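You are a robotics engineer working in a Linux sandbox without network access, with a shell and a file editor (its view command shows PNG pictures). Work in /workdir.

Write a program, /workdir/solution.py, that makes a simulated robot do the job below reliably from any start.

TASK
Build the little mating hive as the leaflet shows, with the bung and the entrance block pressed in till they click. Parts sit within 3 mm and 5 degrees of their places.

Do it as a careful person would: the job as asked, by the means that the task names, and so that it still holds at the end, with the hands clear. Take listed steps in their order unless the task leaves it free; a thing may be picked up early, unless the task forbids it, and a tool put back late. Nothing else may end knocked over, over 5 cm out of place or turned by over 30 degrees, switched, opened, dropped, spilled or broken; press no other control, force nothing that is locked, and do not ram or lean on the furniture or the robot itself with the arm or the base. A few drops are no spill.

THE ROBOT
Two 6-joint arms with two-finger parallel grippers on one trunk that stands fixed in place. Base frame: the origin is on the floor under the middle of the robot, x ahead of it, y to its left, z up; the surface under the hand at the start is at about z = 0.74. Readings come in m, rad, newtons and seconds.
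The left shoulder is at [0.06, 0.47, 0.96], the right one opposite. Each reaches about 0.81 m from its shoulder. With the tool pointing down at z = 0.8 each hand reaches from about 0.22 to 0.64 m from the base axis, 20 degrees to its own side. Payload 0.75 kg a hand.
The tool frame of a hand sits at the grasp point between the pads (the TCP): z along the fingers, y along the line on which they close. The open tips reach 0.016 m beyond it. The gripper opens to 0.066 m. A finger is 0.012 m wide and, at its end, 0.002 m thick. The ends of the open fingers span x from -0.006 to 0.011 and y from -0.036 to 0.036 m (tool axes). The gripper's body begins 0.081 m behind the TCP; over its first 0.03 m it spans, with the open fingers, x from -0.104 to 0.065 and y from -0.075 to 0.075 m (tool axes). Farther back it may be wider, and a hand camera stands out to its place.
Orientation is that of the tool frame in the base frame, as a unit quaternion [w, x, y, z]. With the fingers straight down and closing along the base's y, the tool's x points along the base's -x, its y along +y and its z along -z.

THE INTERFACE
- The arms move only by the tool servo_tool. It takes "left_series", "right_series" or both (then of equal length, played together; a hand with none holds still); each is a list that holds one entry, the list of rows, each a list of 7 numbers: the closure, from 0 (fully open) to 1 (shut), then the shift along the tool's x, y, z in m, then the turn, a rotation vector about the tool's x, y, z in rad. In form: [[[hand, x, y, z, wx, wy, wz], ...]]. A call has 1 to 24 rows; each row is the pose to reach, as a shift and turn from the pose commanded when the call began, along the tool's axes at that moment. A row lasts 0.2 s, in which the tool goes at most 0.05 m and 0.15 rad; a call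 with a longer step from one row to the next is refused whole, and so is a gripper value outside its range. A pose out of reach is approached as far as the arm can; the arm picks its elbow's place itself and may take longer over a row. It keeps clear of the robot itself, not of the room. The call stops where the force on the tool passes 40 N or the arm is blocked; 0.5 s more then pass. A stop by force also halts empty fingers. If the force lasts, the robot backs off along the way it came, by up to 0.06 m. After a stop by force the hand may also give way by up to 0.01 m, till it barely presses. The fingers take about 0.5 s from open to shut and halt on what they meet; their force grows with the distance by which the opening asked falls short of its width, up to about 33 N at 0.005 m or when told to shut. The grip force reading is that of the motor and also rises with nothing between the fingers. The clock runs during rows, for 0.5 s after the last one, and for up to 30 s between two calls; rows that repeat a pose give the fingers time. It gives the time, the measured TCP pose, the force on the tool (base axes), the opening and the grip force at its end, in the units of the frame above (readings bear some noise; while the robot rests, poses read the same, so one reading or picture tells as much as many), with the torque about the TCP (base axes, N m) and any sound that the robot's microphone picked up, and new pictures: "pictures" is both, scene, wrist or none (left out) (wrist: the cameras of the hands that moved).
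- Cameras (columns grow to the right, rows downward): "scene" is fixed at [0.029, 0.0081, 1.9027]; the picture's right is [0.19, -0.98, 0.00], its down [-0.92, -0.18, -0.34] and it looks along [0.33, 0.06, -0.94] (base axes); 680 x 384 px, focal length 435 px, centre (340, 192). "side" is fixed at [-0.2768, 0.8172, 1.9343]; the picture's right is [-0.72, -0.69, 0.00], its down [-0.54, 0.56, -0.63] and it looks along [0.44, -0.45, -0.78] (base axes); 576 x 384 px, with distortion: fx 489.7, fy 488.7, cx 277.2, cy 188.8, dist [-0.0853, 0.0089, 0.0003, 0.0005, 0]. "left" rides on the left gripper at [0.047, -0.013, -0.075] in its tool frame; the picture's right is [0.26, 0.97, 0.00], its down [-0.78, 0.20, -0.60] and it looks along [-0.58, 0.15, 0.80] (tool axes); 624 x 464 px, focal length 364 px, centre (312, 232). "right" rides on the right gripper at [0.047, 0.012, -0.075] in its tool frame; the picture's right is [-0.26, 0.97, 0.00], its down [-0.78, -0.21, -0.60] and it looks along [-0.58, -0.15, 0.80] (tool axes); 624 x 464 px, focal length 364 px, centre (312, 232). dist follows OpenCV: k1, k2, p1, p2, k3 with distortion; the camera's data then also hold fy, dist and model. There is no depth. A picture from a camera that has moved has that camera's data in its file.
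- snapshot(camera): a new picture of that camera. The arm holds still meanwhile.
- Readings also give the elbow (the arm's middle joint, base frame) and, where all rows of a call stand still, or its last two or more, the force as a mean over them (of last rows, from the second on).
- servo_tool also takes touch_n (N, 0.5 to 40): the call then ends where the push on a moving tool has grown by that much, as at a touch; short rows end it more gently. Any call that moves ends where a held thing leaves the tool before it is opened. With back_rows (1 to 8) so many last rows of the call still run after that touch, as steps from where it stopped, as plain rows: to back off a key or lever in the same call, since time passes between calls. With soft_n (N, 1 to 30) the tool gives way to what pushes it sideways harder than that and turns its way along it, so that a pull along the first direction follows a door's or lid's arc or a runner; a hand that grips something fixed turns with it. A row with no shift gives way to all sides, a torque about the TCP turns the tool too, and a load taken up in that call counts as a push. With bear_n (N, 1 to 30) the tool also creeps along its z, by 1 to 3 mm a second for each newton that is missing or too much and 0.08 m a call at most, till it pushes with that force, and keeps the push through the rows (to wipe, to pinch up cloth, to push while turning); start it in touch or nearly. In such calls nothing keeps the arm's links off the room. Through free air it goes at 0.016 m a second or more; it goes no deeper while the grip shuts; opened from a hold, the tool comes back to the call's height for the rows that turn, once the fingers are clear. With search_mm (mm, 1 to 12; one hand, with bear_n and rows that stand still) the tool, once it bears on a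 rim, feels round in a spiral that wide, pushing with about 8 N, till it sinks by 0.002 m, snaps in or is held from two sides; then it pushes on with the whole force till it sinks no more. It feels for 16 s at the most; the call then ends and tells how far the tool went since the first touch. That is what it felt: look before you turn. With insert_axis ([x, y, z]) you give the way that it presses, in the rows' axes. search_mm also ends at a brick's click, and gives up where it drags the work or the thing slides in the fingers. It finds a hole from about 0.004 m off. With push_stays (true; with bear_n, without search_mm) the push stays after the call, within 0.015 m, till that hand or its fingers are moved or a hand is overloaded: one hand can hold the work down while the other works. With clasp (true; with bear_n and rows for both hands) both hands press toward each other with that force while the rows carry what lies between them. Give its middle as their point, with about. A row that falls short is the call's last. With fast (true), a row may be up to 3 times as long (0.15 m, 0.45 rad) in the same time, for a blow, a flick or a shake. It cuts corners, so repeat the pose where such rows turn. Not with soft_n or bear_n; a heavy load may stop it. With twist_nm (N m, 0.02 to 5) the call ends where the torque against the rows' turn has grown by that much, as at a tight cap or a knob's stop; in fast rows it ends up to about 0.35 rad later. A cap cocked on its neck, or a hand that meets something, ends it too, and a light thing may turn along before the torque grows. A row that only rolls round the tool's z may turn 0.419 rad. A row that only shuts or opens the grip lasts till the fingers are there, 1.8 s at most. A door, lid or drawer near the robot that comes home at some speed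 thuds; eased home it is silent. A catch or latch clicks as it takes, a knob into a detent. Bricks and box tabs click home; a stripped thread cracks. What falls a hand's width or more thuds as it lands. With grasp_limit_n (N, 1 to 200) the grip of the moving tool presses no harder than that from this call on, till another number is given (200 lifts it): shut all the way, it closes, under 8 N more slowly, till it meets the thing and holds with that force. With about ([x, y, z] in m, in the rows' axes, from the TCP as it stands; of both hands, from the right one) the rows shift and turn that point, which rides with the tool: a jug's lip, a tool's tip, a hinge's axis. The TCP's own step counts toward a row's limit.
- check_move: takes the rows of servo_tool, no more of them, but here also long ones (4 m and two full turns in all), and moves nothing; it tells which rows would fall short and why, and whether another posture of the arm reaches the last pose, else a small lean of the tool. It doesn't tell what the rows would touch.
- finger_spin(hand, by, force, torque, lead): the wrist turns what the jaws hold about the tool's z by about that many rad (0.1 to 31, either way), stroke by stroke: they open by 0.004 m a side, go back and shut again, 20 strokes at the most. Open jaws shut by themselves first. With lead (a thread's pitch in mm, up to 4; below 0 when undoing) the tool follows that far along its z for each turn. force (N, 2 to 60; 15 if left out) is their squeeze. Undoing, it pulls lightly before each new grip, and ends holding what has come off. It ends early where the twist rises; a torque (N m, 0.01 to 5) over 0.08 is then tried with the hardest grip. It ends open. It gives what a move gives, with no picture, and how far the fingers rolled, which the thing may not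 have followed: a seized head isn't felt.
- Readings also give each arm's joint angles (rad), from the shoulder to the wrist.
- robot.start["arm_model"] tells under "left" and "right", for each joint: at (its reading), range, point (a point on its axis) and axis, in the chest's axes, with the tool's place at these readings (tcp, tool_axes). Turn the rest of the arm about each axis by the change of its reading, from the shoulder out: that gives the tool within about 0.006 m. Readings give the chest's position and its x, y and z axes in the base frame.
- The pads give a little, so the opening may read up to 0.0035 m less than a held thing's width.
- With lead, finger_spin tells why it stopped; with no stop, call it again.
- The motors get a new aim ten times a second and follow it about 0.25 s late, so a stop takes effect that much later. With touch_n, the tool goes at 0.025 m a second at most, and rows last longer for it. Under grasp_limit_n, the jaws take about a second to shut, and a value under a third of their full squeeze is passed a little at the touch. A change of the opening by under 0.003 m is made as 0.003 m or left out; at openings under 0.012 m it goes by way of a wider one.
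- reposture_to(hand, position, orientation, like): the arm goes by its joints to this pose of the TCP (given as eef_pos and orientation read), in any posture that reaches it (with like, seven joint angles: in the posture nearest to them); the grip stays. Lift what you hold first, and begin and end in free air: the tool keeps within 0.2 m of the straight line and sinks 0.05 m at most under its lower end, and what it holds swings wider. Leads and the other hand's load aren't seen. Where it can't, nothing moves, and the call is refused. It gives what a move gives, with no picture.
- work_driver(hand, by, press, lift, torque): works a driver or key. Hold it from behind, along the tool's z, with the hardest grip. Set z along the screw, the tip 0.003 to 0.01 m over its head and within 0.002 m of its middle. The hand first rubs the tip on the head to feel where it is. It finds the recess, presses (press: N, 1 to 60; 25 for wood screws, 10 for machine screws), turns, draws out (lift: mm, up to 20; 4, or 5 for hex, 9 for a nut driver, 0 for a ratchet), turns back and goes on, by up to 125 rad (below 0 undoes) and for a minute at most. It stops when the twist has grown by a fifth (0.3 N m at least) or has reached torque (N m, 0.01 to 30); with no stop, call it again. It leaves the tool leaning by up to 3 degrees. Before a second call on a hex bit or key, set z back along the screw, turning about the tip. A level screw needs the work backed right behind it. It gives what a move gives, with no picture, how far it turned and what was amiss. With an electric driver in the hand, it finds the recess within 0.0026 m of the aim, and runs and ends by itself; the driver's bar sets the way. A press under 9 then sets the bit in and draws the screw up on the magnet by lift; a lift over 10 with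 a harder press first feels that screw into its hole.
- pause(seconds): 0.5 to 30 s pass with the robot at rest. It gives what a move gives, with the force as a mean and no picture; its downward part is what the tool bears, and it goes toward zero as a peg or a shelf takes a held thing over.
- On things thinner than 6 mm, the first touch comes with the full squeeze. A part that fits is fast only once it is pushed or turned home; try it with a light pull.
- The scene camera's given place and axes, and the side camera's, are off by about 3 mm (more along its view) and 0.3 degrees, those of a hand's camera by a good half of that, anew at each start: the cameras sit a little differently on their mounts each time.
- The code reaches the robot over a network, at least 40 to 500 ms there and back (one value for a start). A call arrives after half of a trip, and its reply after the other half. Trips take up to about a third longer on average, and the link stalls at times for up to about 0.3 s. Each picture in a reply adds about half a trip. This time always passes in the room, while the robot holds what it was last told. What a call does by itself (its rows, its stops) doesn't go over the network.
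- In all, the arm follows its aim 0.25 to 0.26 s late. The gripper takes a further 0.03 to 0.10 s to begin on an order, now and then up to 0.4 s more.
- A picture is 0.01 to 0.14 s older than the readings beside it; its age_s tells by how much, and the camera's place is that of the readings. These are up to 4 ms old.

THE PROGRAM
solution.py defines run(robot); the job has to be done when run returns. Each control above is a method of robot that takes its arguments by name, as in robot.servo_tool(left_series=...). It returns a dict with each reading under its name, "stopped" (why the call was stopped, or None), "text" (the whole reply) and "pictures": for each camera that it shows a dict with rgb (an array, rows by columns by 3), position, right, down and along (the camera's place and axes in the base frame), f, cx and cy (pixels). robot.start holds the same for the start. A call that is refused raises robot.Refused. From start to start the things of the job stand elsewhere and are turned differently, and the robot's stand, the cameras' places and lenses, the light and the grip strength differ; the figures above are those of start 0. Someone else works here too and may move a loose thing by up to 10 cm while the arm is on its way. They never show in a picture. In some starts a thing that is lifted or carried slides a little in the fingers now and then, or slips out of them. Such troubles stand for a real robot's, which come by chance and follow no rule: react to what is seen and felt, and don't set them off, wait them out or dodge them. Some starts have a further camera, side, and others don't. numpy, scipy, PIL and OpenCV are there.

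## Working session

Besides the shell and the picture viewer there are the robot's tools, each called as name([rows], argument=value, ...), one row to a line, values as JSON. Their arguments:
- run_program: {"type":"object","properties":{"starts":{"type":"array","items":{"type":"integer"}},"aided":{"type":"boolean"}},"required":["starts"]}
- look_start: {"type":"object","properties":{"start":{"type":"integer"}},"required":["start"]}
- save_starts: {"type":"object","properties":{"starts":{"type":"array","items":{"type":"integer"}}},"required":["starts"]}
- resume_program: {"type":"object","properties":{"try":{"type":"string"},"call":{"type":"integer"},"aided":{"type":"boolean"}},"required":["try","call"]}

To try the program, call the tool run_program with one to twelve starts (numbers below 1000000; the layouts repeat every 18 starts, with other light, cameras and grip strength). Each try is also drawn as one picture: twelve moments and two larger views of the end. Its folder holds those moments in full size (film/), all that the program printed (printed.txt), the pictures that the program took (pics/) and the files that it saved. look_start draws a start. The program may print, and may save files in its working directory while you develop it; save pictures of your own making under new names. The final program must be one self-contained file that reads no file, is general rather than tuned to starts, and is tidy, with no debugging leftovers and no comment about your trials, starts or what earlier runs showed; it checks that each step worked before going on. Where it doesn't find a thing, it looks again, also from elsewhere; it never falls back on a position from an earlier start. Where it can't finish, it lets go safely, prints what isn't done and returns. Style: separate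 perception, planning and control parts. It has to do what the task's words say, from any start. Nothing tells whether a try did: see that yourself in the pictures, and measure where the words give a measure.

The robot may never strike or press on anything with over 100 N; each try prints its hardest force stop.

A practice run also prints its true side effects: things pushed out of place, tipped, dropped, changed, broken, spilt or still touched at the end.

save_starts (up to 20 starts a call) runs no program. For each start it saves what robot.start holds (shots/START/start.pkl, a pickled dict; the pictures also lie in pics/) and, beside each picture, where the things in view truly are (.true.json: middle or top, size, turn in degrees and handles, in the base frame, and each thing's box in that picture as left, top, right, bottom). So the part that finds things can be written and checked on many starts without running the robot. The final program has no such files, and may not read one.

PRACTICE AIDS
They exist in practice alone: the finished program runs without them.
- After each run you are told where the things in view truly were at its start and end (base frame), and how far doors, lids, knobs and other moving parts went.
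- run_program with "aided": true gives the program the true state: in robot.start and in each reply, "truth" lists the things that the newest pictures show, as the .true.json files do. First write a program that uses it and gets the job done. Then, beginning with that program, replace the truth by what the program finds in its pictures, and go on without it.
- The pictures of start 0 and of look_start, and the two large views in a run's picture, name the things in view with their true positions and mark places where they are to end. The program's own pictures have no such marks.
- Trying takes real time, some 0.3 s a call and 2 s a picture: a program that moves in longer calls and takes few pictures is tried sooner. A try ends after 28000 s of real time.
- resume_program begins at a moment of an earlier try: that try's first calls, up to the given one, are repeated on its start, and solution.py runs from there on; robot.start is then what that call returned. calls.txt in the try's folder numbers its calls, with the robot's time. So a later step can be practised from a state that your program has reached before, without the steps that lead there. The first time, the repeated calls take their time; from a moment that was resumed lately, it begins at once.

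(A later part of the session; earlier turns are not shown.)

```bash
cd /workdir/dev; cat src/62_handling.py src/64_fitting.py
```

```text
class Handling:
    """Takes parts up, passes them on and sets them down."""

    def __init__(self, rig, lookout):
        self.rig, self.world, self.lookout = rig, rig.world, lookout

    def reach(self, arm, thing, tool, opening, look):
        """Brings the open fingers round a thing, checking on it from just above."""
        back = shift(z=-0.045)
        arm.prepare(opening)
        arm.travel(arm.solve(self.world.pose(thing) @ tool @ back))
        for _ in range(3):
            look()
            off = np.linalg.norm(arm.error(self.world.pose(thing) @ tool @ back)[:3])
            if off > 0.03:
                raise Trouble(f'the {thing.name} has moved')
            if off < 0.005:
                break
            arm.straight(self.world.pose(thing) @ tool @ back)
        goal = self.world.pose(thing) @ tool
        arm.straight(goal @ shift(z=-0.03), 0.01)
        arm.settle(goal @ shift(z=-0.03), 0.0015, tries=2)
        arm.straight(goal, 0.01)
        arm.settle(goal, 0.0015, tries=2)

    def reach_down(self, arm, thing, tool):
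        """Reaches for a thing that stands on the table or on another."""
        def look():
            if not self.lookout.confirm(thing, [self.rig.picture(arm.hand.name)]):
                raise Trouble(f'the {thing.name} is not under the hand')

        self.reach(arm, thing, tool, GRIPS[thing.kind].opening, look)

    @staticmethod
    def shut_on(arm, thing, limit=200):
        width = GRIPS[thing.kind].width
        arm.grip(0, grasp_limit_n=limit)
        if not width - 0.0045 < arm.hand.opening < width + (0.003 if limit == 200 else 0.012):
            raise Trouble(f'the fingers have missed the {thing.name}')

    def take_hold(self, arm, thing, grip, limit=200):
        """Shuts the fingers and takes the thing to be held in the given grip."""
        self.shut_on(arm, thing, limit)
        off = to_vector(inverse(grip @ PAD) @ self.world.relative(arm.hand, thing) @ PAD) * [1, 0, 1, 0, 1, 0]
        pad = grip @ PAD @ from_vector(off)
        self.world.put(thing, arm.hand, PAD @ inverse(pad), GRIPPED * (1 if limit == 200 else 2), pad)

    def loosen(self, thing, share):
        """Allows for a held part having moved in the fingers."""
        self.world.doubt(thing, GRIPPED * share, self.world.relative(thing.parent, thing) @ PAD)

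    @staticmethod
    def has_slipped(thing):
        return thing.parent.opening < GRIPS[thing.kind].width - 0.0045

    def check_held(self, thing, pictures):
        """Finds how a part sits in the fingers now."""
        world, hand = self.world, thing.parent
        if self.has_slipped(thing):
            raise Trouble(f'the {thing.name} has slipped from the fingers')
        if world.fit([thing], pictures):
            return
        held = world.relative(thing, hand)
        guesses = [PAD @ turn(1, swing) @ inverse(PAD) @ held for swing in (0, -0.15, 0.15, -0.35, 0.35)]
        if not (world.search([thing], pictures, hand, guesses, GRIPPED * [3, 1, 3, 1.5, 3, 1.5], inverse(held) @ PAD)
                or world.fit([thing], pictures, 0.6)):
            raise Trouble(f'the {thing.name} is not seen in the fingers')

    def pick(self, arm, thing, number, tool):
        """Lifts a part clear of its support, in the grip of this number."""
        world, grip = self.world, GRIPS[thing.kind].tools[number]
        self.reach_down(arm, thing, tool)
        rise = 0.03 if thing.parent is None else 0.14 if thing.parent.kind == 'floor' else 0.11
        tipped = not np.allclose(tool, grip)
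        self.take_hold(arm, thing, grip, 10 if tipped else 200)
        up, clear = world.pose(thing)[:3, 2], arm.pose[2, 3] + 0.026
        arm.lift(0.028 * up, 0.015, 0.008)
        if tipped:
            for _ in range(2):
                if arm.pose[2, 3] < clear - 0.003:
                    arm.lift([0, 0, clear + 0.002 - arm.pose[2, 3]], step=0.008)
            arm.grip(0, grasp_limit_n=200)
        arm.lift((rise - 0.028) * up)
        self.check_held(thing, [self.rig.picture(arm.hand.name)])

    def let_go(self, arm, thing, support, at, spread, gap=0.012):
        """Opens the fingers, leaves the thing on its support, and draws back."""
        self.world.put(thing, support, at, spread)
        with contextlib.suppress(Stopped):
            self.rig.relax([arm])
        arm.grip(GRIPS[thing.kind].width + gap)
        arm.lift(-0.05 * arm.pose[:3, 2], 0.03)

    def set_down(self, arm, thing, at):
        def tool(rise):
            return shift(z=rise) @ at @ self.world.relative(arm.hand, thing)

        arm.travel(arm.solve(tool(0.035)))
        self.check_held(thing, [self.rig.picture(arm.hand.name)])
        arm.straight(tool(0.008), 0.01)
        arm.straight(tool(-0.003), 0.005, free=False)
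        now = self.world.pose(thing)
        self.let_go(arm, thing, None, shift(*now[:2, 3], at[2, 3]) @ turn(2, yaw_of(now)), 0.5 * LYING)

    def pass_on(self, thing):
        """The right hand gives the part that it holds to the left."""
        world, grips = self.world, GRIPS[thing.kind]
        left, right = self.rig.arms.values()
        held = world.relative(right.hand, thing)
        costs, poses = meeting_costs(world, thing, [grips.nearest(held)])
        room = Room(world, right.hand, other_arm=False)
        for _, k, i in cheapest(costs):
            if room.tool_clearance(poses[i] @ held) > 0.025:
                break
        else:
            raise Trouble(f'no place to pass the {thing.name} on')
        self.make_way(left, right, right.solve(poses[i] @ held))
        right.travel(right.solve(poses[i] @ held))
        self.loosen(thing, 0.5)
        self.reach(left, thing, grips.tools[k], grips.opening,
                   lambda: self.check_held(thing, [self.rig.picture(name) for name in HANDS]))
        self.take_hold(left, thing, grips.tools[k])
        self.loosen(thing, 1)
        right.grip(grips.opening + 0.01)
        right.lift(-0.06 * right.pose[:3, 2], 0.03)

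    def make_way(self, arm, mover, posture):
        """Draws an arm back if the other one needs its place."""
        room = Room(self.world, arm.hand)
        room.add_arm(mover.hand, posture, mover.hand.opening)
        for thing in self.world.riders(mover.hand):
            room.add(thing, mover.kin.forward(posture) @ self.world.relative(thing, mover.hand))
        if room.clearance(arm.q)[0] < 0.04:
            arm.travel(READY)

    def get_clear(self, arm):
        """Takes a hand away from whatever it was at, and notes if it has lost its part."""
        world = self.world
        for thing in world.riders(arm.hand):
            arm.grip(0, grasp_limit_n=200)
            if self.has_slipped(thing):
                world.forget(thing)
            else:
                self.loosen(thing, 1)
                foot = apply(world.pose(thing), thing.shape.skin)[:, 2].min()
                return arm.lift([0, 0, max(TABLE + 0.155 - foot, 0.01)], step=0.01)
        arm.grip(arm.hand.opening + 0.01)
        if Room(world, arm.hand).clearance(arm.q)[0] < 0.02:
            arm.lift(-0.05 * arm.pose[:3, 2])


class Fitting:
    """Lowers the part that the left hand holds into its place, while the right hand's camera watches."""

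    SIDEWAYS = np.array([0, 0, 0, 0.7, -0.7, 0, 1.3, -1.3]) / 1000

    def __init__(self, job, thing):
        self.world, self.rig, self.lookout, self.handling = job.world, job.rig, job.lookout, job.handling
        self.arm, self.helper, self.floor = job.left, job.right, job.floor
        self.thing, self.gates = thing, GATES[thing.kind]
        places = places_of(thing)
        tools = self.world.pose(self.floor) @ places @ self.world.relative(self.arm.hand, thing)
        self.seat = places[effort(self.arm.kin, tools, self.gates[0] + 0.02).argmin()]
        self.foot, self.aside = shift(z=thing.shape.bounds[2, 0]), np.eye(4)

    @property
    def place(self):
        """Where on the floor the part is to go."""
        return self.seat

    def tool(self, rise=0.0, out=0.0):
        """The tool's pose that has the part this far above its place, and in front of it."""
        return (self.world.pose(self.floor) @ shift(0, -out, rise) @ self.place @ self.aside
                @ self.world.relative(self.arm.hand, self.thing))

    def offset(self):
        """The part's foot against its place: shifts and turns in the part's axes."""
        return to_vector(inverse(self.place @ self.foot) @ self.world.relative(self.thing, self.floor) @ self.foot)

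    def drops(self):
        """How much lower than in its middle the part's foot is at its +x end and at its +y side."""
        return self.offset()[[4, 3]] * [1, -1] * self.thing.shape.bounds[:2, 1]

    def height(self):
        """How far the highest corner of the part's foot is above its place."""
        return self.offset()[2] + np.abs(self.drops()).sum()

    def hover(self):
        """The tool's pose from which the fitting begins."""
        return self.tool(self.gates[0] + 0.03)

    def approach(self, tool):
        """Posts the right hand's camera, then brings the left hand to a pose over the hive."""
        floor, room = self.world.pose(self.floor), Room(self.world, self.helper.hand)
        for rise in (0, self.gates[0] + 0.03):
            room.add_arm(self.arm.hand, self.arm.solve(shift(z=rise - self.gates[0] - 0.03) @ tool), FULL_OPENING)
            room.add(self.thing, floor @ shift(z=rise) @ self.place)
        outline = self.thing.shape.corners * [1.15, 1.15, 0] + np.tile([[0, 0, -0.02], [0, 0, 0.025]], (4, 1))
        points = apply(floor @ shift(z=self.gates[0]) @ self.place @ self.foot, outline)
        self.lookout.view(self.helper, points, 0.24, 0.7, room, self.thing.watched_from)
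        self.thing.watched_from.append(self.helper.q)
        self.arm.travel(self.arm.solve(tool))

    def look(self, cameras=HANDS):
        pictures = [self.rig.picture(name) for name in cameras]
        before = self.world.pose(self.floor)
        if not self.lookout.confirm(self.floor, pictures):
            raise Trouble('the hive is not seen')
        if np.linalg.norm((self.world.pose(self.floor) - before)[:3, 3]) > 0.03:
            raise Trouble('the hive has moved')
        self.handling.check_held(self.thing, pictures)

    def touched(self):
        """Allows for what a touch may have done to the part in the fingers and to the hive."""
        self.handling.loosen(self.thing, 0.7)
        self.world.doubt(self.floor, NUDGED)

    def bring_over(self):
        self.approach(self.hover())
        self.handling.loosen(self.thing, 0.5)
        self.look()

    def line_up(self, rise):
        """Brings the part to a height over its place; if it is seen to stay higher, lifts it and comes again."""
        for _ in range(3):
            self.arm.straight(self.tool(rise), 0.008)
            self.look()
            if self.height() < rise + 0.008:
                return
            self.arm.lift([0, 0, 0.015], step=0.008)
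        raise Trouble(f'the {self.thing.name} catches on something')

    def offer(self, gate, depth):
        """Lines the part up over a rim and lowers it gently."""
        arm = self.arm
        self.line_up(gate + 0.008)
        point = self.world.relative(self.thing, arm.hand) @ self.foot
        for rise in (0.006, 0.0045, 0.003):
            arm.settle(self.tool(gate + rise), 0.0004, point, 2)
        arm.straight(self.tool(gate - depth), 0.003, free=False)
        self.touched()
        self.look()

    def is_past(self, gate, misses):
        """Whether the part is seen to be past a rim, or home if the rim is a low one."""
        if gate > 0.03:
            return self.height() < gate - 0.002 and np.linalg.norm(self.offset()[3:5]) < 0.027
        accepted = 1.6 if gate else min(0.45 + 0.07 * misses, 0.85)
        return self.height() < 0.0035 and misfit(self.thing, self.world.relative(self.thing, self.floor)) < accepted

    def pass_gate(self, gate):
        """Offers the part to a rim. If it keeps missing, aims toward its lower end and swings the other aside."""
        half, downhill, self.aside = self.thing.shape.bounds[:2, 1], np.zeros(2), np.eye(4)
        for misses, sideways in enumerate(self.SIDEWAYS):
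            if misses > 1 and gate:
                low = np.sign(self.drops()) * (np.abs(self.drops()) > 0.001)
                downhill = 0.6 * downhill + 0.0007 * low
                across = np.eye(2)[half.argmin()] * sideways / (2 if low.any() else 1)
                self.aside = shift(*downhill + across) @ turn(2, np.linalg.det([across, low]) / half.max())
            self.offer(gate, 0.008 if gate > 0.03 else gate + 0.003)
            if self.is_past(gate, misses):
                return
        raise Trouble(f'the {self.thing.name} does not go in')

    def turn_back(self):
        """Has the grooves hold a wall that has swung in the fingers, while the hand turns back about the pads."""
        world, hand, thing = self.world, self.arm.hand, self.thing
        self.arm.straight(self.tool(0.07), 0.008, free=False)
        held = world.relative(thing, hand)
        swings = np.array([to_vector(held @ tool)[3:] for tool in GRIPS[thing.kind].tools])
        swing = swings[(crowding_costs(thing.name) + np.linalg.norm(swings, axis=1) ** 2).argmin(), 1]
        held = PAD @ turn(1, -swing) @ inverse(PAD) @ held
        world.put(thing, hand, held, GRIPPED, inverse(held) @ PAD)
        self.arm.straight(self.tool(0.06), 0.004, free=False)

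    def insert(self):
        for gate in self.gates:
            self.pass_gate(gate)
        if self.gates[-1] > 0.03:
            if is_cramped(self.world, self.thing):
                self.turn_back()
            self.arm.straight(self.tool(-0.004), 0.008, free=False)
            if self.offset()[2] > 0.004:
                raise Trouble(f'the {self.thing.name} sticks on its way down')

    def release(self):
        """Lets go, and sees where the part and its loose neighbours have come to rest."""
        world, loose = self.world, self.world['feeder']
        self.handling.let_go(self.arm, self.thing, self.floor, self.place, SEATED, 0.007)
        world.doubt(self.floor, 3 * NUDGED)
        if loose.parent is self.floor and self.thing.kind in ('feeder', 'excluder'):
            world.doubt(loose, 3 * NUDGED)
        if not self.lookout.confirm(self.thing, [self.rig.picture(name) for name in HANDS]):
            self.lookout.locate(self.thing, self.arm)

    def fit(self):
        self.bring_over()
        self.insert()
        self.release()


class PressFitting(Fitting):
    """A push fit: the part is started in its hole and then pressed till it clicks.

    WAY is the push's direction on the floor; FACE is where shut fingertips can push on the part.
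    """

    WAY = FACE = None

    def backing(self, force):
        """The aims of the arms that take up the push."""
        return {}

    def hears_click(self):
        return 'snap' in self.rig.heard or 'click' in self.rig.heard

    def press(self, goal, point):
        """Has a point on the tool push ever harder, with the tool kept straight."""
        arm, axes, trim = self.arm, self.world.pose(self.floor)[:3, :3], np.zeros(6)
        with contextlib.suppress(Stopped):
            for force in range(3, 34, 3):
                if self.hears_click() or force > 15 and np.linalg.norm(arm.hand.force) > 37:
                    break
                trimmed = goal @ point @ from_vector(trim) @ inverse(point)
                push = axes @ (force * np.array(self.WAY) - [0, 0, 3])
                self.rig.play({arm: [arm.pushing(trimmed, push, point)] * 3, **self.backing(force)})
                trim[3:] += 0.8 * arm.error(goal)[3:] @ (goal @ point)[:3, :3]
        with contextlib.suppress(Stopped):
            self.rig.relax([arm, *self.backing(0)])
        self.thing.clicked = self.hears_click()
        self.world.doubt(self.floor, 2 * NUDGED)

    def insert(self):
        middle = shift(*self.thing.shape.bounds.mean(1))
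        for _ in range(2):
            self.start_in()
            self.press(self.tool(), self.world.relative(self.thing, self.arm.hand) @ middle)
            if self.thing.clicked:
                return
            self.handling.loosen(self.thing, 2)
            self.look()

    def push_home(self):
        """Presses with the shut fingertips on a part that sticks in its hole."""
        world, arm, thing = self.world, self.arm, self.thing
        grip = GRIPS[thing.kind].tools[fitting_costs(arm.kin, thing, world.pose(self.floor)).argmin()]
        tools = places_of(thing) @ self.FACE @ pose(grip[:3, :3]) @ inverse(TIP)
        chosen = tools[effort(arm.kin, world.pose(self.floor) @ tools, 0.03).argmin()]

        def tool(out):
            ahead = (world.relative(thing, self.floor) - PLACES[thing.name])[:3, 3]
            return world.pose(self.floor) @ shift(*ahead - out * np.round(self.WAY)) @ chosen

        arm.prepare(0)
        self.approach(tool(0.03))
        if not self.lookout.confirm(thing, [self.rig.picture('left')]):
            raise Trouble(f'the {thing.name} is not seen')
        arm.straight(tool(0.008), 0.008)
        arm.settle(tool(0.004), 0.001, TIP, 2)
        arm.straight(tool(0), 0.004, free=False)
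        self.press(tool(0), TIP)
        arm.straight(tool(0.02), 0.008, free=False)
        world.put(thing, self.floor, self.place if thing.clicked else world.relative(thing, self.floor), 2 * SEATED)

    def stand_down(self):
        """Lets go of the part if it is in its hole, where it must not be lifted."""
        thing = self.thing
        if thing.parent is self.arm.hand and (thing.clicked or self.has_entered()):
            at = self.place if thing.clicked else self.world.relative(thing, self.floor)
            self.handling.let_go(self.arm, thing, self.floor, at, SEATED, 0.007)
            self.world.doubt(self.floor, 4 * NUDGED)

    def fit(self):
        self.rig.heard = ''
        try:
            if self.thing.parent is self.arm.hand:
                self.bring_over()
                self.insert()
            else:
                self.push_home()
        finally:
            self.stand_down()
        self.lookout.locate(self.floor, self.arm)


class BungFitting(PressFitting):
    WAY, FACE = (0, 0, -1), mm(z=22)

    def look(self, cameras=HANDS):
        self.world.doubt(self.world['crown'], 0.5 * NUDGED)
        super().look(cameras)

    @property
    def place(self):
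        return self.world.relative(self.world['crown'], self.floor) @ inverse(PLACES['crown']) @ self.seat

    def has_entered(self):
        x, y, z = self.offset()[:3]
        return np.hypot(x, y) < 0.005 and z + max(np.hypot(x, y) - 0.001, 0) < self.gates[0] - 0.0005

    def start_in(self):
        for _ in range(5):
            if self.has_entered():
                return
            self.offer(self.gates[0], self.gates[0] + 0.003)
        if np.linalg.norm(self.offset()[:2]) > 0.002:
            raise Trouble('the bung does not go in')


class BlockFitting(PressFitting):
    """Slides the block into the entrance, while the right hand's fingertips back the hive."""

    WAY, FACE = (0, 1, -0.1), mm(0, -19.5, 9)
    brace = None

    @property
    def place(self):
        return shift(x=self.world.relative(self.world['front wall'], self.floor)[0, 3]) @ self.seat

    def set_brace(self):
        world, arm = self.world, self.helper
        tools = world.pose(self.floor) @ mm(y=15) @ BRACES
        gaps = Room(world, arm.hand, opening=0, other_arm=False).tool_clearance(tools)
        costs = effort(arm.kin, world.pose(self.floor) @ BRACES) + BRACE_COSTS + tightness(gaps, 0.004, 0.012)
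        if not np.isfinite(costs.min()):
            raise Trouble('the right hand cannot back the hive')

        def brace(out):
            return world.pose(self.floor) @ mm(y=out) @ BRACES[costs.argmin()]

        arm.prepare(0)
        arm.travel(arm.solve(brace(35)))
        if not self.lookout.confirm(self.floor, [self.rig.picture('right')]):
            raise Trouble('the hive is not seen')
        self.brace = BRACES[costs.argmin()]
        arm.straight(brace(10), 0.01)
        arm.settle(brace(6), 0.001, TIP, 2)
        arm.straight(brace(0), 0.004, free=False)

    def backing(self, force):
        floor = self.world.pose(self.floor)
        return {self.helper: [self.helper.pushing(floor @ self.brace, -0.8 * force * floor[:3, 1], TIP)] * 3}

    def look(self, cameras=('left',)):
        super().look(cameras)

    def hover(self):
        return self.tool(0.025, 0.035)

    def approach(self, tool):
        self.lookout.clear_for(self.arm)
        self.arm.travel(self.arm.solve(tool))
        self.set_brace()

    def has_entered(self):
        x, y, z = self.offset()[:3]
        return -0.0055 < y < 0.005 and np.hypot(x, z) < 0.004

    def start_in(self):
        arm = self.arm
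        for _ in range(6):
            if self.has_entered():
                return
            self.draw_out()
            arm.straight(self.tool(0.005, 0.015), 0.008)
            self.look()
            for rise, out in ((0.003, 0.013), (0.001, 0.012)):
                arm.settle(self.tool(rise, out), 0.0004, self.world.relative(self.thing, arm.hand), 2)
            arm.straight(self.tool(0, 0.001), 0.003, free=False)
            self.touched()
            self.look()
        if not self.has_entered():
            raise Trouble('the block does not go in')

    def draw_out(self):
        if np.linalg.norm(self.offset()[:3]) < 0.012:
            self.arm.straight(self.tool(0.001, 0.014), 0.004, free=False)

    def stand_down(self):
        if self.brace is not None:
            self.helper.lift(self.world.pose(self.floor)[:3, 1] * 0.04, 0.01)
        super().stand_down()
        if self.thing.parent is self.arm.hand:
            self.draw_out()
```

```bash
cd /workdir/dev; cat src/60_lookout.py src/66_job.py
```

```text
# ============================================================ the job

# How far a pose may be off: along x, y, z in metres and about them in radians.
LYING = np.array([0.005, 0.005, 0.0002, 0.001, 0.001, 0.04])
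NUDGED = np.array([0.0006, 0.0006, 0, 0, 0, 0.004])
SLOTTED = np.array([0.001, 0.001, 0.0002, 0.008, 0.008, 0.005])
GRIPPED = np.array([0.0012, 0.0004, 0.0015, 0.015, 0.025, 0.015])
SEATED = np.array([0.0007, 0.0007, 0.0004, 0.006, 0.006, 0.008])
ASKEW = np.array([0.003, 0.003, 0.003, 0.05, 0.05, 0.04])


class Lookout:
    """Finds things: over the whole table with the scene camera, and closely with the hands' cameras."""

    ORDER = ('roof', 'rack', 'holder', 'floor', 'crown', 'feeder', 'block', 'bung')
    LIKELY, SURE = 0.3, 0.47

    def __init__(self, rig):
        self.rig, self.world = rig, rig.world

    def free_arms(self):
        return [arm for arm in self.rig.arms.values() if not self.world.riders(arm.hand)]

    def park(self):
        for arm in self.rig.arms.values():
            arm.withdraw(PARKED)

    def survey(self, camera='scene'):
        picture = self.rig.picture(camera)
        return Survey(picture, self.world.camera(picture))

    def detect(self, survey, thing, around=None, within=0.14):
        """Searches a picture for a thing that stands on the table, clear of the others."""
        others = GapMap([(self.world.pose(other), other.shape.bounds[None])
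                         for other in self.world.lying() if other is not thing])

        def allowed(points):
            near = around is None or np.linalg.norm(points[..., :2] - around[:2, 3], axis=-1) < within
            free = others.gap(np.eye(4), points[..., None, :]) > 0.008
            return near & free & (points[..., 1] < self.world.left_edge)

        return survey.find(Template(self.world, thing), allowed)

    def first_survey(self):
        world, unsure = self.world, []
        world.keep_out = [np.array([(0.2, 1), (-1, 1), (0, 0.9)])]
        self.park()
        survey = self.survey()
        for thing in world.known():
            world.forget(thing)
        for name in self.ORDER:
            thing = world[name]
            for part, (stand, slot) in SLOTS.items():
                if stand == name:
                    world.put(world[part], thing, slot, SLOTTED)
            world.put(thing, None, np.eye(4), LYING)
            score, thing.local = self.detect(survey, thing)
            unsure += [thing] * bool(score < self.SURE)
        points = np.concatenate([apply(world.pose(thing), thing.shape.skin) for thing in world.lying()])
        world.front_edge, world.left_edge = survey.table_edges(points[:, 0].min(), points[:, 1].max())
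        x, y = world.pose(world['floor'])[:2, 3]
        world.keep_out = [np.array([(x + 0.175, 1.2), (y - 0.22, y + 0.22), (0, 1.1)])]
        self.calibrate(0)
        for thing in unsure:
            if not self.sight(thing):
                self.hunt(thing)

    def calibrate(self, share):
        """Has each free hand look at the floor from two places, to learn how far its arm is out of true."""
        floor = self.world['floor']
        for arm in reversed(self.free_arms()):
            self.world.mistrust(arm.hand, share)
            tried = []
            if not all(self.sight(floor, arm, tried) for _ in range(2)):
                self.world.mistrust(arm.hand, 0.7)
                self.hunt(floor)
                raise Trouble(f'the {arm.hand.name} camera does not find the floor where it should be')

    def in_sight(self, thing, eye):
        """Whether the arms leave most of a thing open to view."""
        points = apply(self.world.pose(thing), thing.shape.skin)
        hidden = np.zeros(len(points), bool)
        for hand in self.world.hands.values():
            room = arm_boxes(hand, self.world.joints(hand), hand.opening)
            room += [(inverse(self.world.pose(held)), held.shape.bulk) for held in self.world.riders(hand)]
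            for back, boxes in room:
                start = apply(back, [eye])[0]
                hidden |= crosses_boxes(start, apply(back, points) - start, boxes + [-0.01, 0.01])
        return hidden.mean() < 0.15

    def glance(self):
        """Follows up the things that the scene camera shows to have been moved."""
        world, survey = self.world, self.survey()
        for thing in world.lying():
            if self.in_sight(thing, survey.camera[:3, 3]):
                here = world.pose(thing)
                score, at = self.detect(survey, thing, here)
                swing = abs(np.sin(yaw_of(at) - yaw_of(here))) * thing.shape.bounds[0, 1] * (thing.kind != 'bung')
                away = np.linalg.norm((at - here)[:2, 3])
                if score > self.SURE and away + swing > 0.025:
                    if away < 0.025 or score > self.detect(survey, thing, here, 0.02)[0] + 0.12:
                        world.put(thing, None, at, LYING)

    def group(self, thing):
        """A thing first, then all that stands together with it."""
        base = self.world.base(thing)
        return [thing] + [other for other in [base] + self.world.riders(base) if other is not thing]

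    def confirm(self, thing, pictures):
        """Whether the pictures show a thing that stands about where it is thought to."""
        world, group, base = self.world, self.group(thing), self.world.base(thing)
        if world.fit(group, pictures):
            return True
        if base is not thing:
            return self.confirm(base, pictures) and bool(
                world.fit(group, pictures)
                or world.search(group, pictures, base, [world.relative(thing, base)], ASKEW))
        if world.search(group, pictures, None, self.either_way(thing, world.pose(thing)), 1.5 * LYING):
            return True
        score, at = self.detect(Survey(pictures[0], world.camera(pictures[0])), thing, world.pose(thing))
        return score > self.LIKELY and bool(world.search(group, pictures, None, self.either_way(thing, at), LYING))

    @staticmethod
    def either_way(thing, at):
        """A pose, and the same turned round if the thing then looks much the same from afar."""
        middle = shift(*thing.shape.bounds.mean(1))
        turns = [0, np.pi] if thing.kind in ('block', 'crown') else [0]
        return at @ middle @ turn(2, np.array(turns)) @ inverse(middle)

    def view(self, arm, points, distance, height=1.0, room=None, avoid=()):
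        """Takes a hand to where its camera sees some points."""
        opening = arm.hand.opening
        if not self.world.riders(arm.hand):
            arm.prepare(opening := FULL_OPENING)
        room = room or Room(self.world, arm.hand, opening=opening)
        arm.travel(plan_view(arm.hand, room, points, distance, height, arm.q, avoid, opening))

    def view_thing(self, arm, thing, avoid=()):
        points = apply(self.world.pose(thing), thing.shape.corners)
        points = points.mean(0) + 0.7 * (points - points.mean(0))
        self.view(arm, points, 0.2 + 0.3 * np.ptp(thing.shape.bounds[0]), avoid=avoid)

    def clear_for(self, arm):
        """Gets the other arm out of the way of one that is to work on the table."""
        other = self.rig.arms[self.world.other(arm.hand).name]
        if other.pose[1, 3] * other.kin.sign > -0.2:
            other.travel(READY)

    def sight(self, thing, arm=None, tried=None):
        """Looks at a thing with a hand's camera, from several places if need be. Tells whether it is there."""
        world, tried = self.world, [] if tried is None else tried
        if arm is None:
            arm = min(self.free_arms(), key=lambda arm: np.linalg.norm(arm.kin.shoulder - world.pose(thing)[:3, 3]))
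        self.clear_for(arm)
        for _ in range(3):
            self.view_thing(arm, thing, tried)
            tried.append(arm.q)
            pictures = [self.rig.picture(arm.hand.name)]
            if self.confirm(thing, pictures):
                guesses = self.either_way(thing, world.pose(thing))
                if thing.parent is None and len(guesses) > 1:
                    world.search([thing], pictures, None, guesses, 0.3 * LYING)
                return True
        return False

    def locate(self, thing, arm=None):
        """Makes sure of a thing's place; if it has gone from there, searches for it."""
        if not self.sight(thing, arm):
            base = self.world.base(thing)
            if base is thing or not self.sight(base, arm):
                self.hunt(base)
            else:
                self.world.forget(thing)
            raise Trouble(f'the {thing.name} was not where it had been')

    def hunt(self, thing):
        """Searches the whole table for a thing: with the scene camera, then with the hands' cameras."""
        world, last = self.world, self.world.pose(thing)
        self.park()
        spots = sorted(([0.42, y, TABLE] for y in (-0.3, -0.05, 0.2, 0.48)), key=lambda p: abs(p[1] - last[1, 3]))
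        for spot in [None] + spots:
            camera = 'scene'
            if spot:
                camera = 'left' if spot[1] > 0 else 'right'
                self.clear_for(self.rig.arms[camera])
                self.view(self.rig.arms[camera], np.array([spot]), 0.36, 1.3)
            survey = self.survey(camera)
            for around in (last, None):
                score, at = self.detect(survey, thing, around)
                if score > self.LIKELY:
                    world.put(thing, None, at, LYING)
                    if self.sight(thing):
                        return
        world.put(thing, None, last, LYING)
        raise Trouble(f'the {thing.name} cannot be found')

    def find_fallen(self, thing):
        """Looks for a part that has got away: in the stand or hive that it was over, then on the table."""
        world, last = self.world, thing.last_seen
        seats = [('floor', PLACES[thing.name])] + [SLOTS[name] for name in SLOTS if name == thing.name]
        for name, seat in seats:
            over = inverse(world.pose(world[name])) @ last
            if np.linalg.norm((over - seat)[:2, 3]) < 0.04:
                world.put(thing, world[name], shift(*over[:2, 3], seat[2, 3]) @ turn(2, yaw_of(over)), ASKEW)
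                if self.sight(thing):
                    return
        world.put(thing, None, on_table(*last[:2, 3], yaw_of(last)) @ shift(z=-thing.shape.bounds[2, 0]), LYING)
        try:
            self.hunt(thing)
        except Trouble:
            world.forget(thing)
            thing.last_seen = last
            raise


class Job:
    """Goes through the leaflet. Each step starts from what is known, so it can be taken up again."""

    PASSED_ON = ('excluder', 'frame', 'roof')
    TRIES = 6

    def __init__(self, robot):
        self.world = World()
        self.rig = Rig(robot, self.world)
        self.left, self.right = self.rig.arms.values()
        self.lookout = Lookout(self.rig)
        self.handling = Handling(self.rig, self.lookout)
        self.floor = self.world['floor']
        self.plan, self.station_cost = Floorplan(self.world), 0.0

    def is_done(self, thing):
        if thing.kind in ('block', 'bung'):
            return thing.clicked and thing.parent is self.floor
        return thing.parent is self.floor and misfit(thing, self.world.relative(thing, self.floor)) < 1

    def to_do(self):
        return [self.world[name] for name in PLACES if not self.is_done(self.world[name])]

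    def park_part(self, thing, way):
        """Sets a part down out of the floor's way, where the left hand can take it as it needs to."""
        arm = self.rig.arms[plan_parking(self.world, thing, way)[0].name]
        self.lookout.locate(thing, arm)
        hand, number, tool, at = plan_parking(self.world, thing, way)
        if hand is arm.hand:
            self.handling.pick(arm, thing, number, tool)
            self.handling.set_down(arm, thing, at)

    def put_back(self):
        """Sets down whatever the hands hold."""
        for arm in self.rig.arms.values():
            for thing in self.world.riders(arm.hand):
                self.handling.set_down(arm, thing, plan_setting_down(self.world, thing))

    def drag(self, way):
        """Draws the floor some way over the table, by one of its posts."""
        world, arm, floor = self.world, self.left, self.floor
        self.lookout.clear_for(arm)
        tool, poses = plan_stroke(world, way)
        self.handling.reach_down(arm, floor, tool)
        self.handling.shut_on(arm, floor)
        start, held = world.pose(floor), world.relative(floor, arm.hand)
        corners = np.r_[start[None], poses] @ inverse(held)
        with contextlib.suppress(Stopped):
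            arm.follow(arm.solve(np.concatenate([line(a, b) for a, b in zip(corners, corners[1:])])), 0.008, False, 3)
        at = arm.pose @ held
        at = on_table(*at[:2, 3], yaw_of(at))
        self.handling.let_go(arm, floor, None, at, LYING, FULL_OPENING)
        self.lookout.view_thing(arm, floor)
        post = shift(*(tool @ PAD)[:2, 3])
        lag = np.sign(wrap(yaw_of(start) - yaw_of(at))) * np.radians([4, 12, -4, 20, 28, -12])
        guesses = at @ post @ turn(2, lag) @ inverse(post)
        if not world.search(self.lookout.group(floor), [self.rig.picture('left')], None, guesses, LYING, post):
            self.lookout.locate(floor, arm)

    def bring_floor(self):
        """Clears the way and draws the floor to its station."""
        world = self.world
        self.put_back()
        for name in self.plan.MOVABLE:
            if world[name].local is None:
                self.lookout.find_fallen(world[name])
        for _ in range(16):
            self.lookout.glance()
            way, gain = self.plan.plan()
            arrived = gain < 0.45
            if arrived:
                way = world.pose(self.floor)[None]
            in_way = [thing for thing in self.plan.movable() if is_in_way(world, thing, way, 0 if arrived else 0.014)
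                      or not arrived and is_awkward(world, thing, way[-1])]
            if in_way:
                self.park_part(in_way[0], way)
            elif arrived:
                break
            else:
                self.drag(way)
        self.station_cost = self.plan.work_cost(world.pose(self.floor))

    def take(self, thing):
        """Picks a part up: with the left hand if it can take it as its place asks, or else with the right."""
        world, station = self.world, self.world.pose(self.floor)
        for _ in range(3):
            if thing.parent is None and thing.kind not in self.PASSED_ON and is_awkward(world, thing, station):
                self.park_part(thing, station[None])
        onward = {self.left: fitting_costs(self.left.kin, thing, station)}
        if thing.kind in self.PASSED_ON:
            onward[self.right] = meeting_costs(world, thing, slice(None))[0].min((1, 2)) + 0.3 * GRIPS[thing.kind].costs
        arm = min(onward, key=lambda arm: (picking_costs(world, arm.hand, thing)[0] + onward[arm]).min())
        self.lookout.locate(thing, arm)
        costs, tools = picking_costs(world, arm.hand, thing)
        for number, in cheapest(costs + onward[arm], 1):
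            return self.handling.pick(arm, thing, number, tools[number])
        raise Trouble(f'the {thing.name} cannot be reached')

    def build(self, thing):
        """Gets a part from wherever it is into its place."""
        world = self.world
        if thing.local is None:
            self.lookout.find_fallen(thing)
        if self.is_done(thing):
            return
        if thing.parent is self.left.hand and thing.name not in SLOTS and is_cramped(world, thing):
            self.put_back()
        method = {'block': BlockFitting, 'bung': BungFitting}.get(thing.kind, Fitting)
        sticks = thing.parent is self.floor and method is not Fitting and method(self, thing).has_entered()
        if not (isinstance(thing.parent, Hand) or sticks):
            self.lookout.glance()
            is_open = world['crown'].parent is not self.floor
            if is_open and self.plan.work_cost(world.pose(self.floor)) > self.station_cost + 2:
                self.bring_floor()
            self.take(thing)
        if thing.parent is self.right.hand:
            self.handling.pass_on(thing)
        method(self, thing).fit()
        if not self.is_done(thing):
            raise Trouble(f'the {thing.name} is not in its place')

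    def recover(self, thoroughly):
        """Gets the hands clear after trouble and, if asked, looks over the whole table again."""
        arms = sorted(self.rig.arms.values(), key=lambda arm: len(self.world.riders(arm.hand)))
        for arm in arms:
            with contextlib.suppress(Trouble):
                self.handling.get_clear(arm)
        for arm in 2 * arms:
            with contextlib.suppress(Trouble):
                arm.withdraw(READY)
        if thoroughly and self.floor.local is not None:
            with contextlib.suppress(Trouble):
                self.lookout.park()
                self.lookout.glance()
                self.lookout.calibrate(0.15)

    def attempt(self, step, *arguments):
        for count in range(self.TRIES):
            try:
                return step(*arguments)
            except Trouble as trouble:
                print(f'{trouble}.')
                self.recover(thoroughly=count % 2 == 1)
        raise Trouble('it has been tried often enough')

    def work(self):
        self.attempt(self.lookout.first_survey)
        self.attempt(self.bring_floor)
        for _ in range(len(LEAFLET) + 3):
            if self.to_do():
                self.attempt(self.build, self.to_do()[0])

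    def finish(self):
        """Leaves the hands empty and clear, and tells how the job stands."""
        for step in (self.put_back, self.lookout.park):
            with contextlib.suppress(Trouble):
                step()
        left_over = ', '.join(thing.name for thing in self.to_do())
        print(f'Not done: {left_over}.' if left_over else 'The hive is built.')


def run(robot):
    job = Job(robot)
    try:
        job.work()
    except Trouble as trouble:
        print(f'Stopping: {trouble}.')
    job.finish()
```

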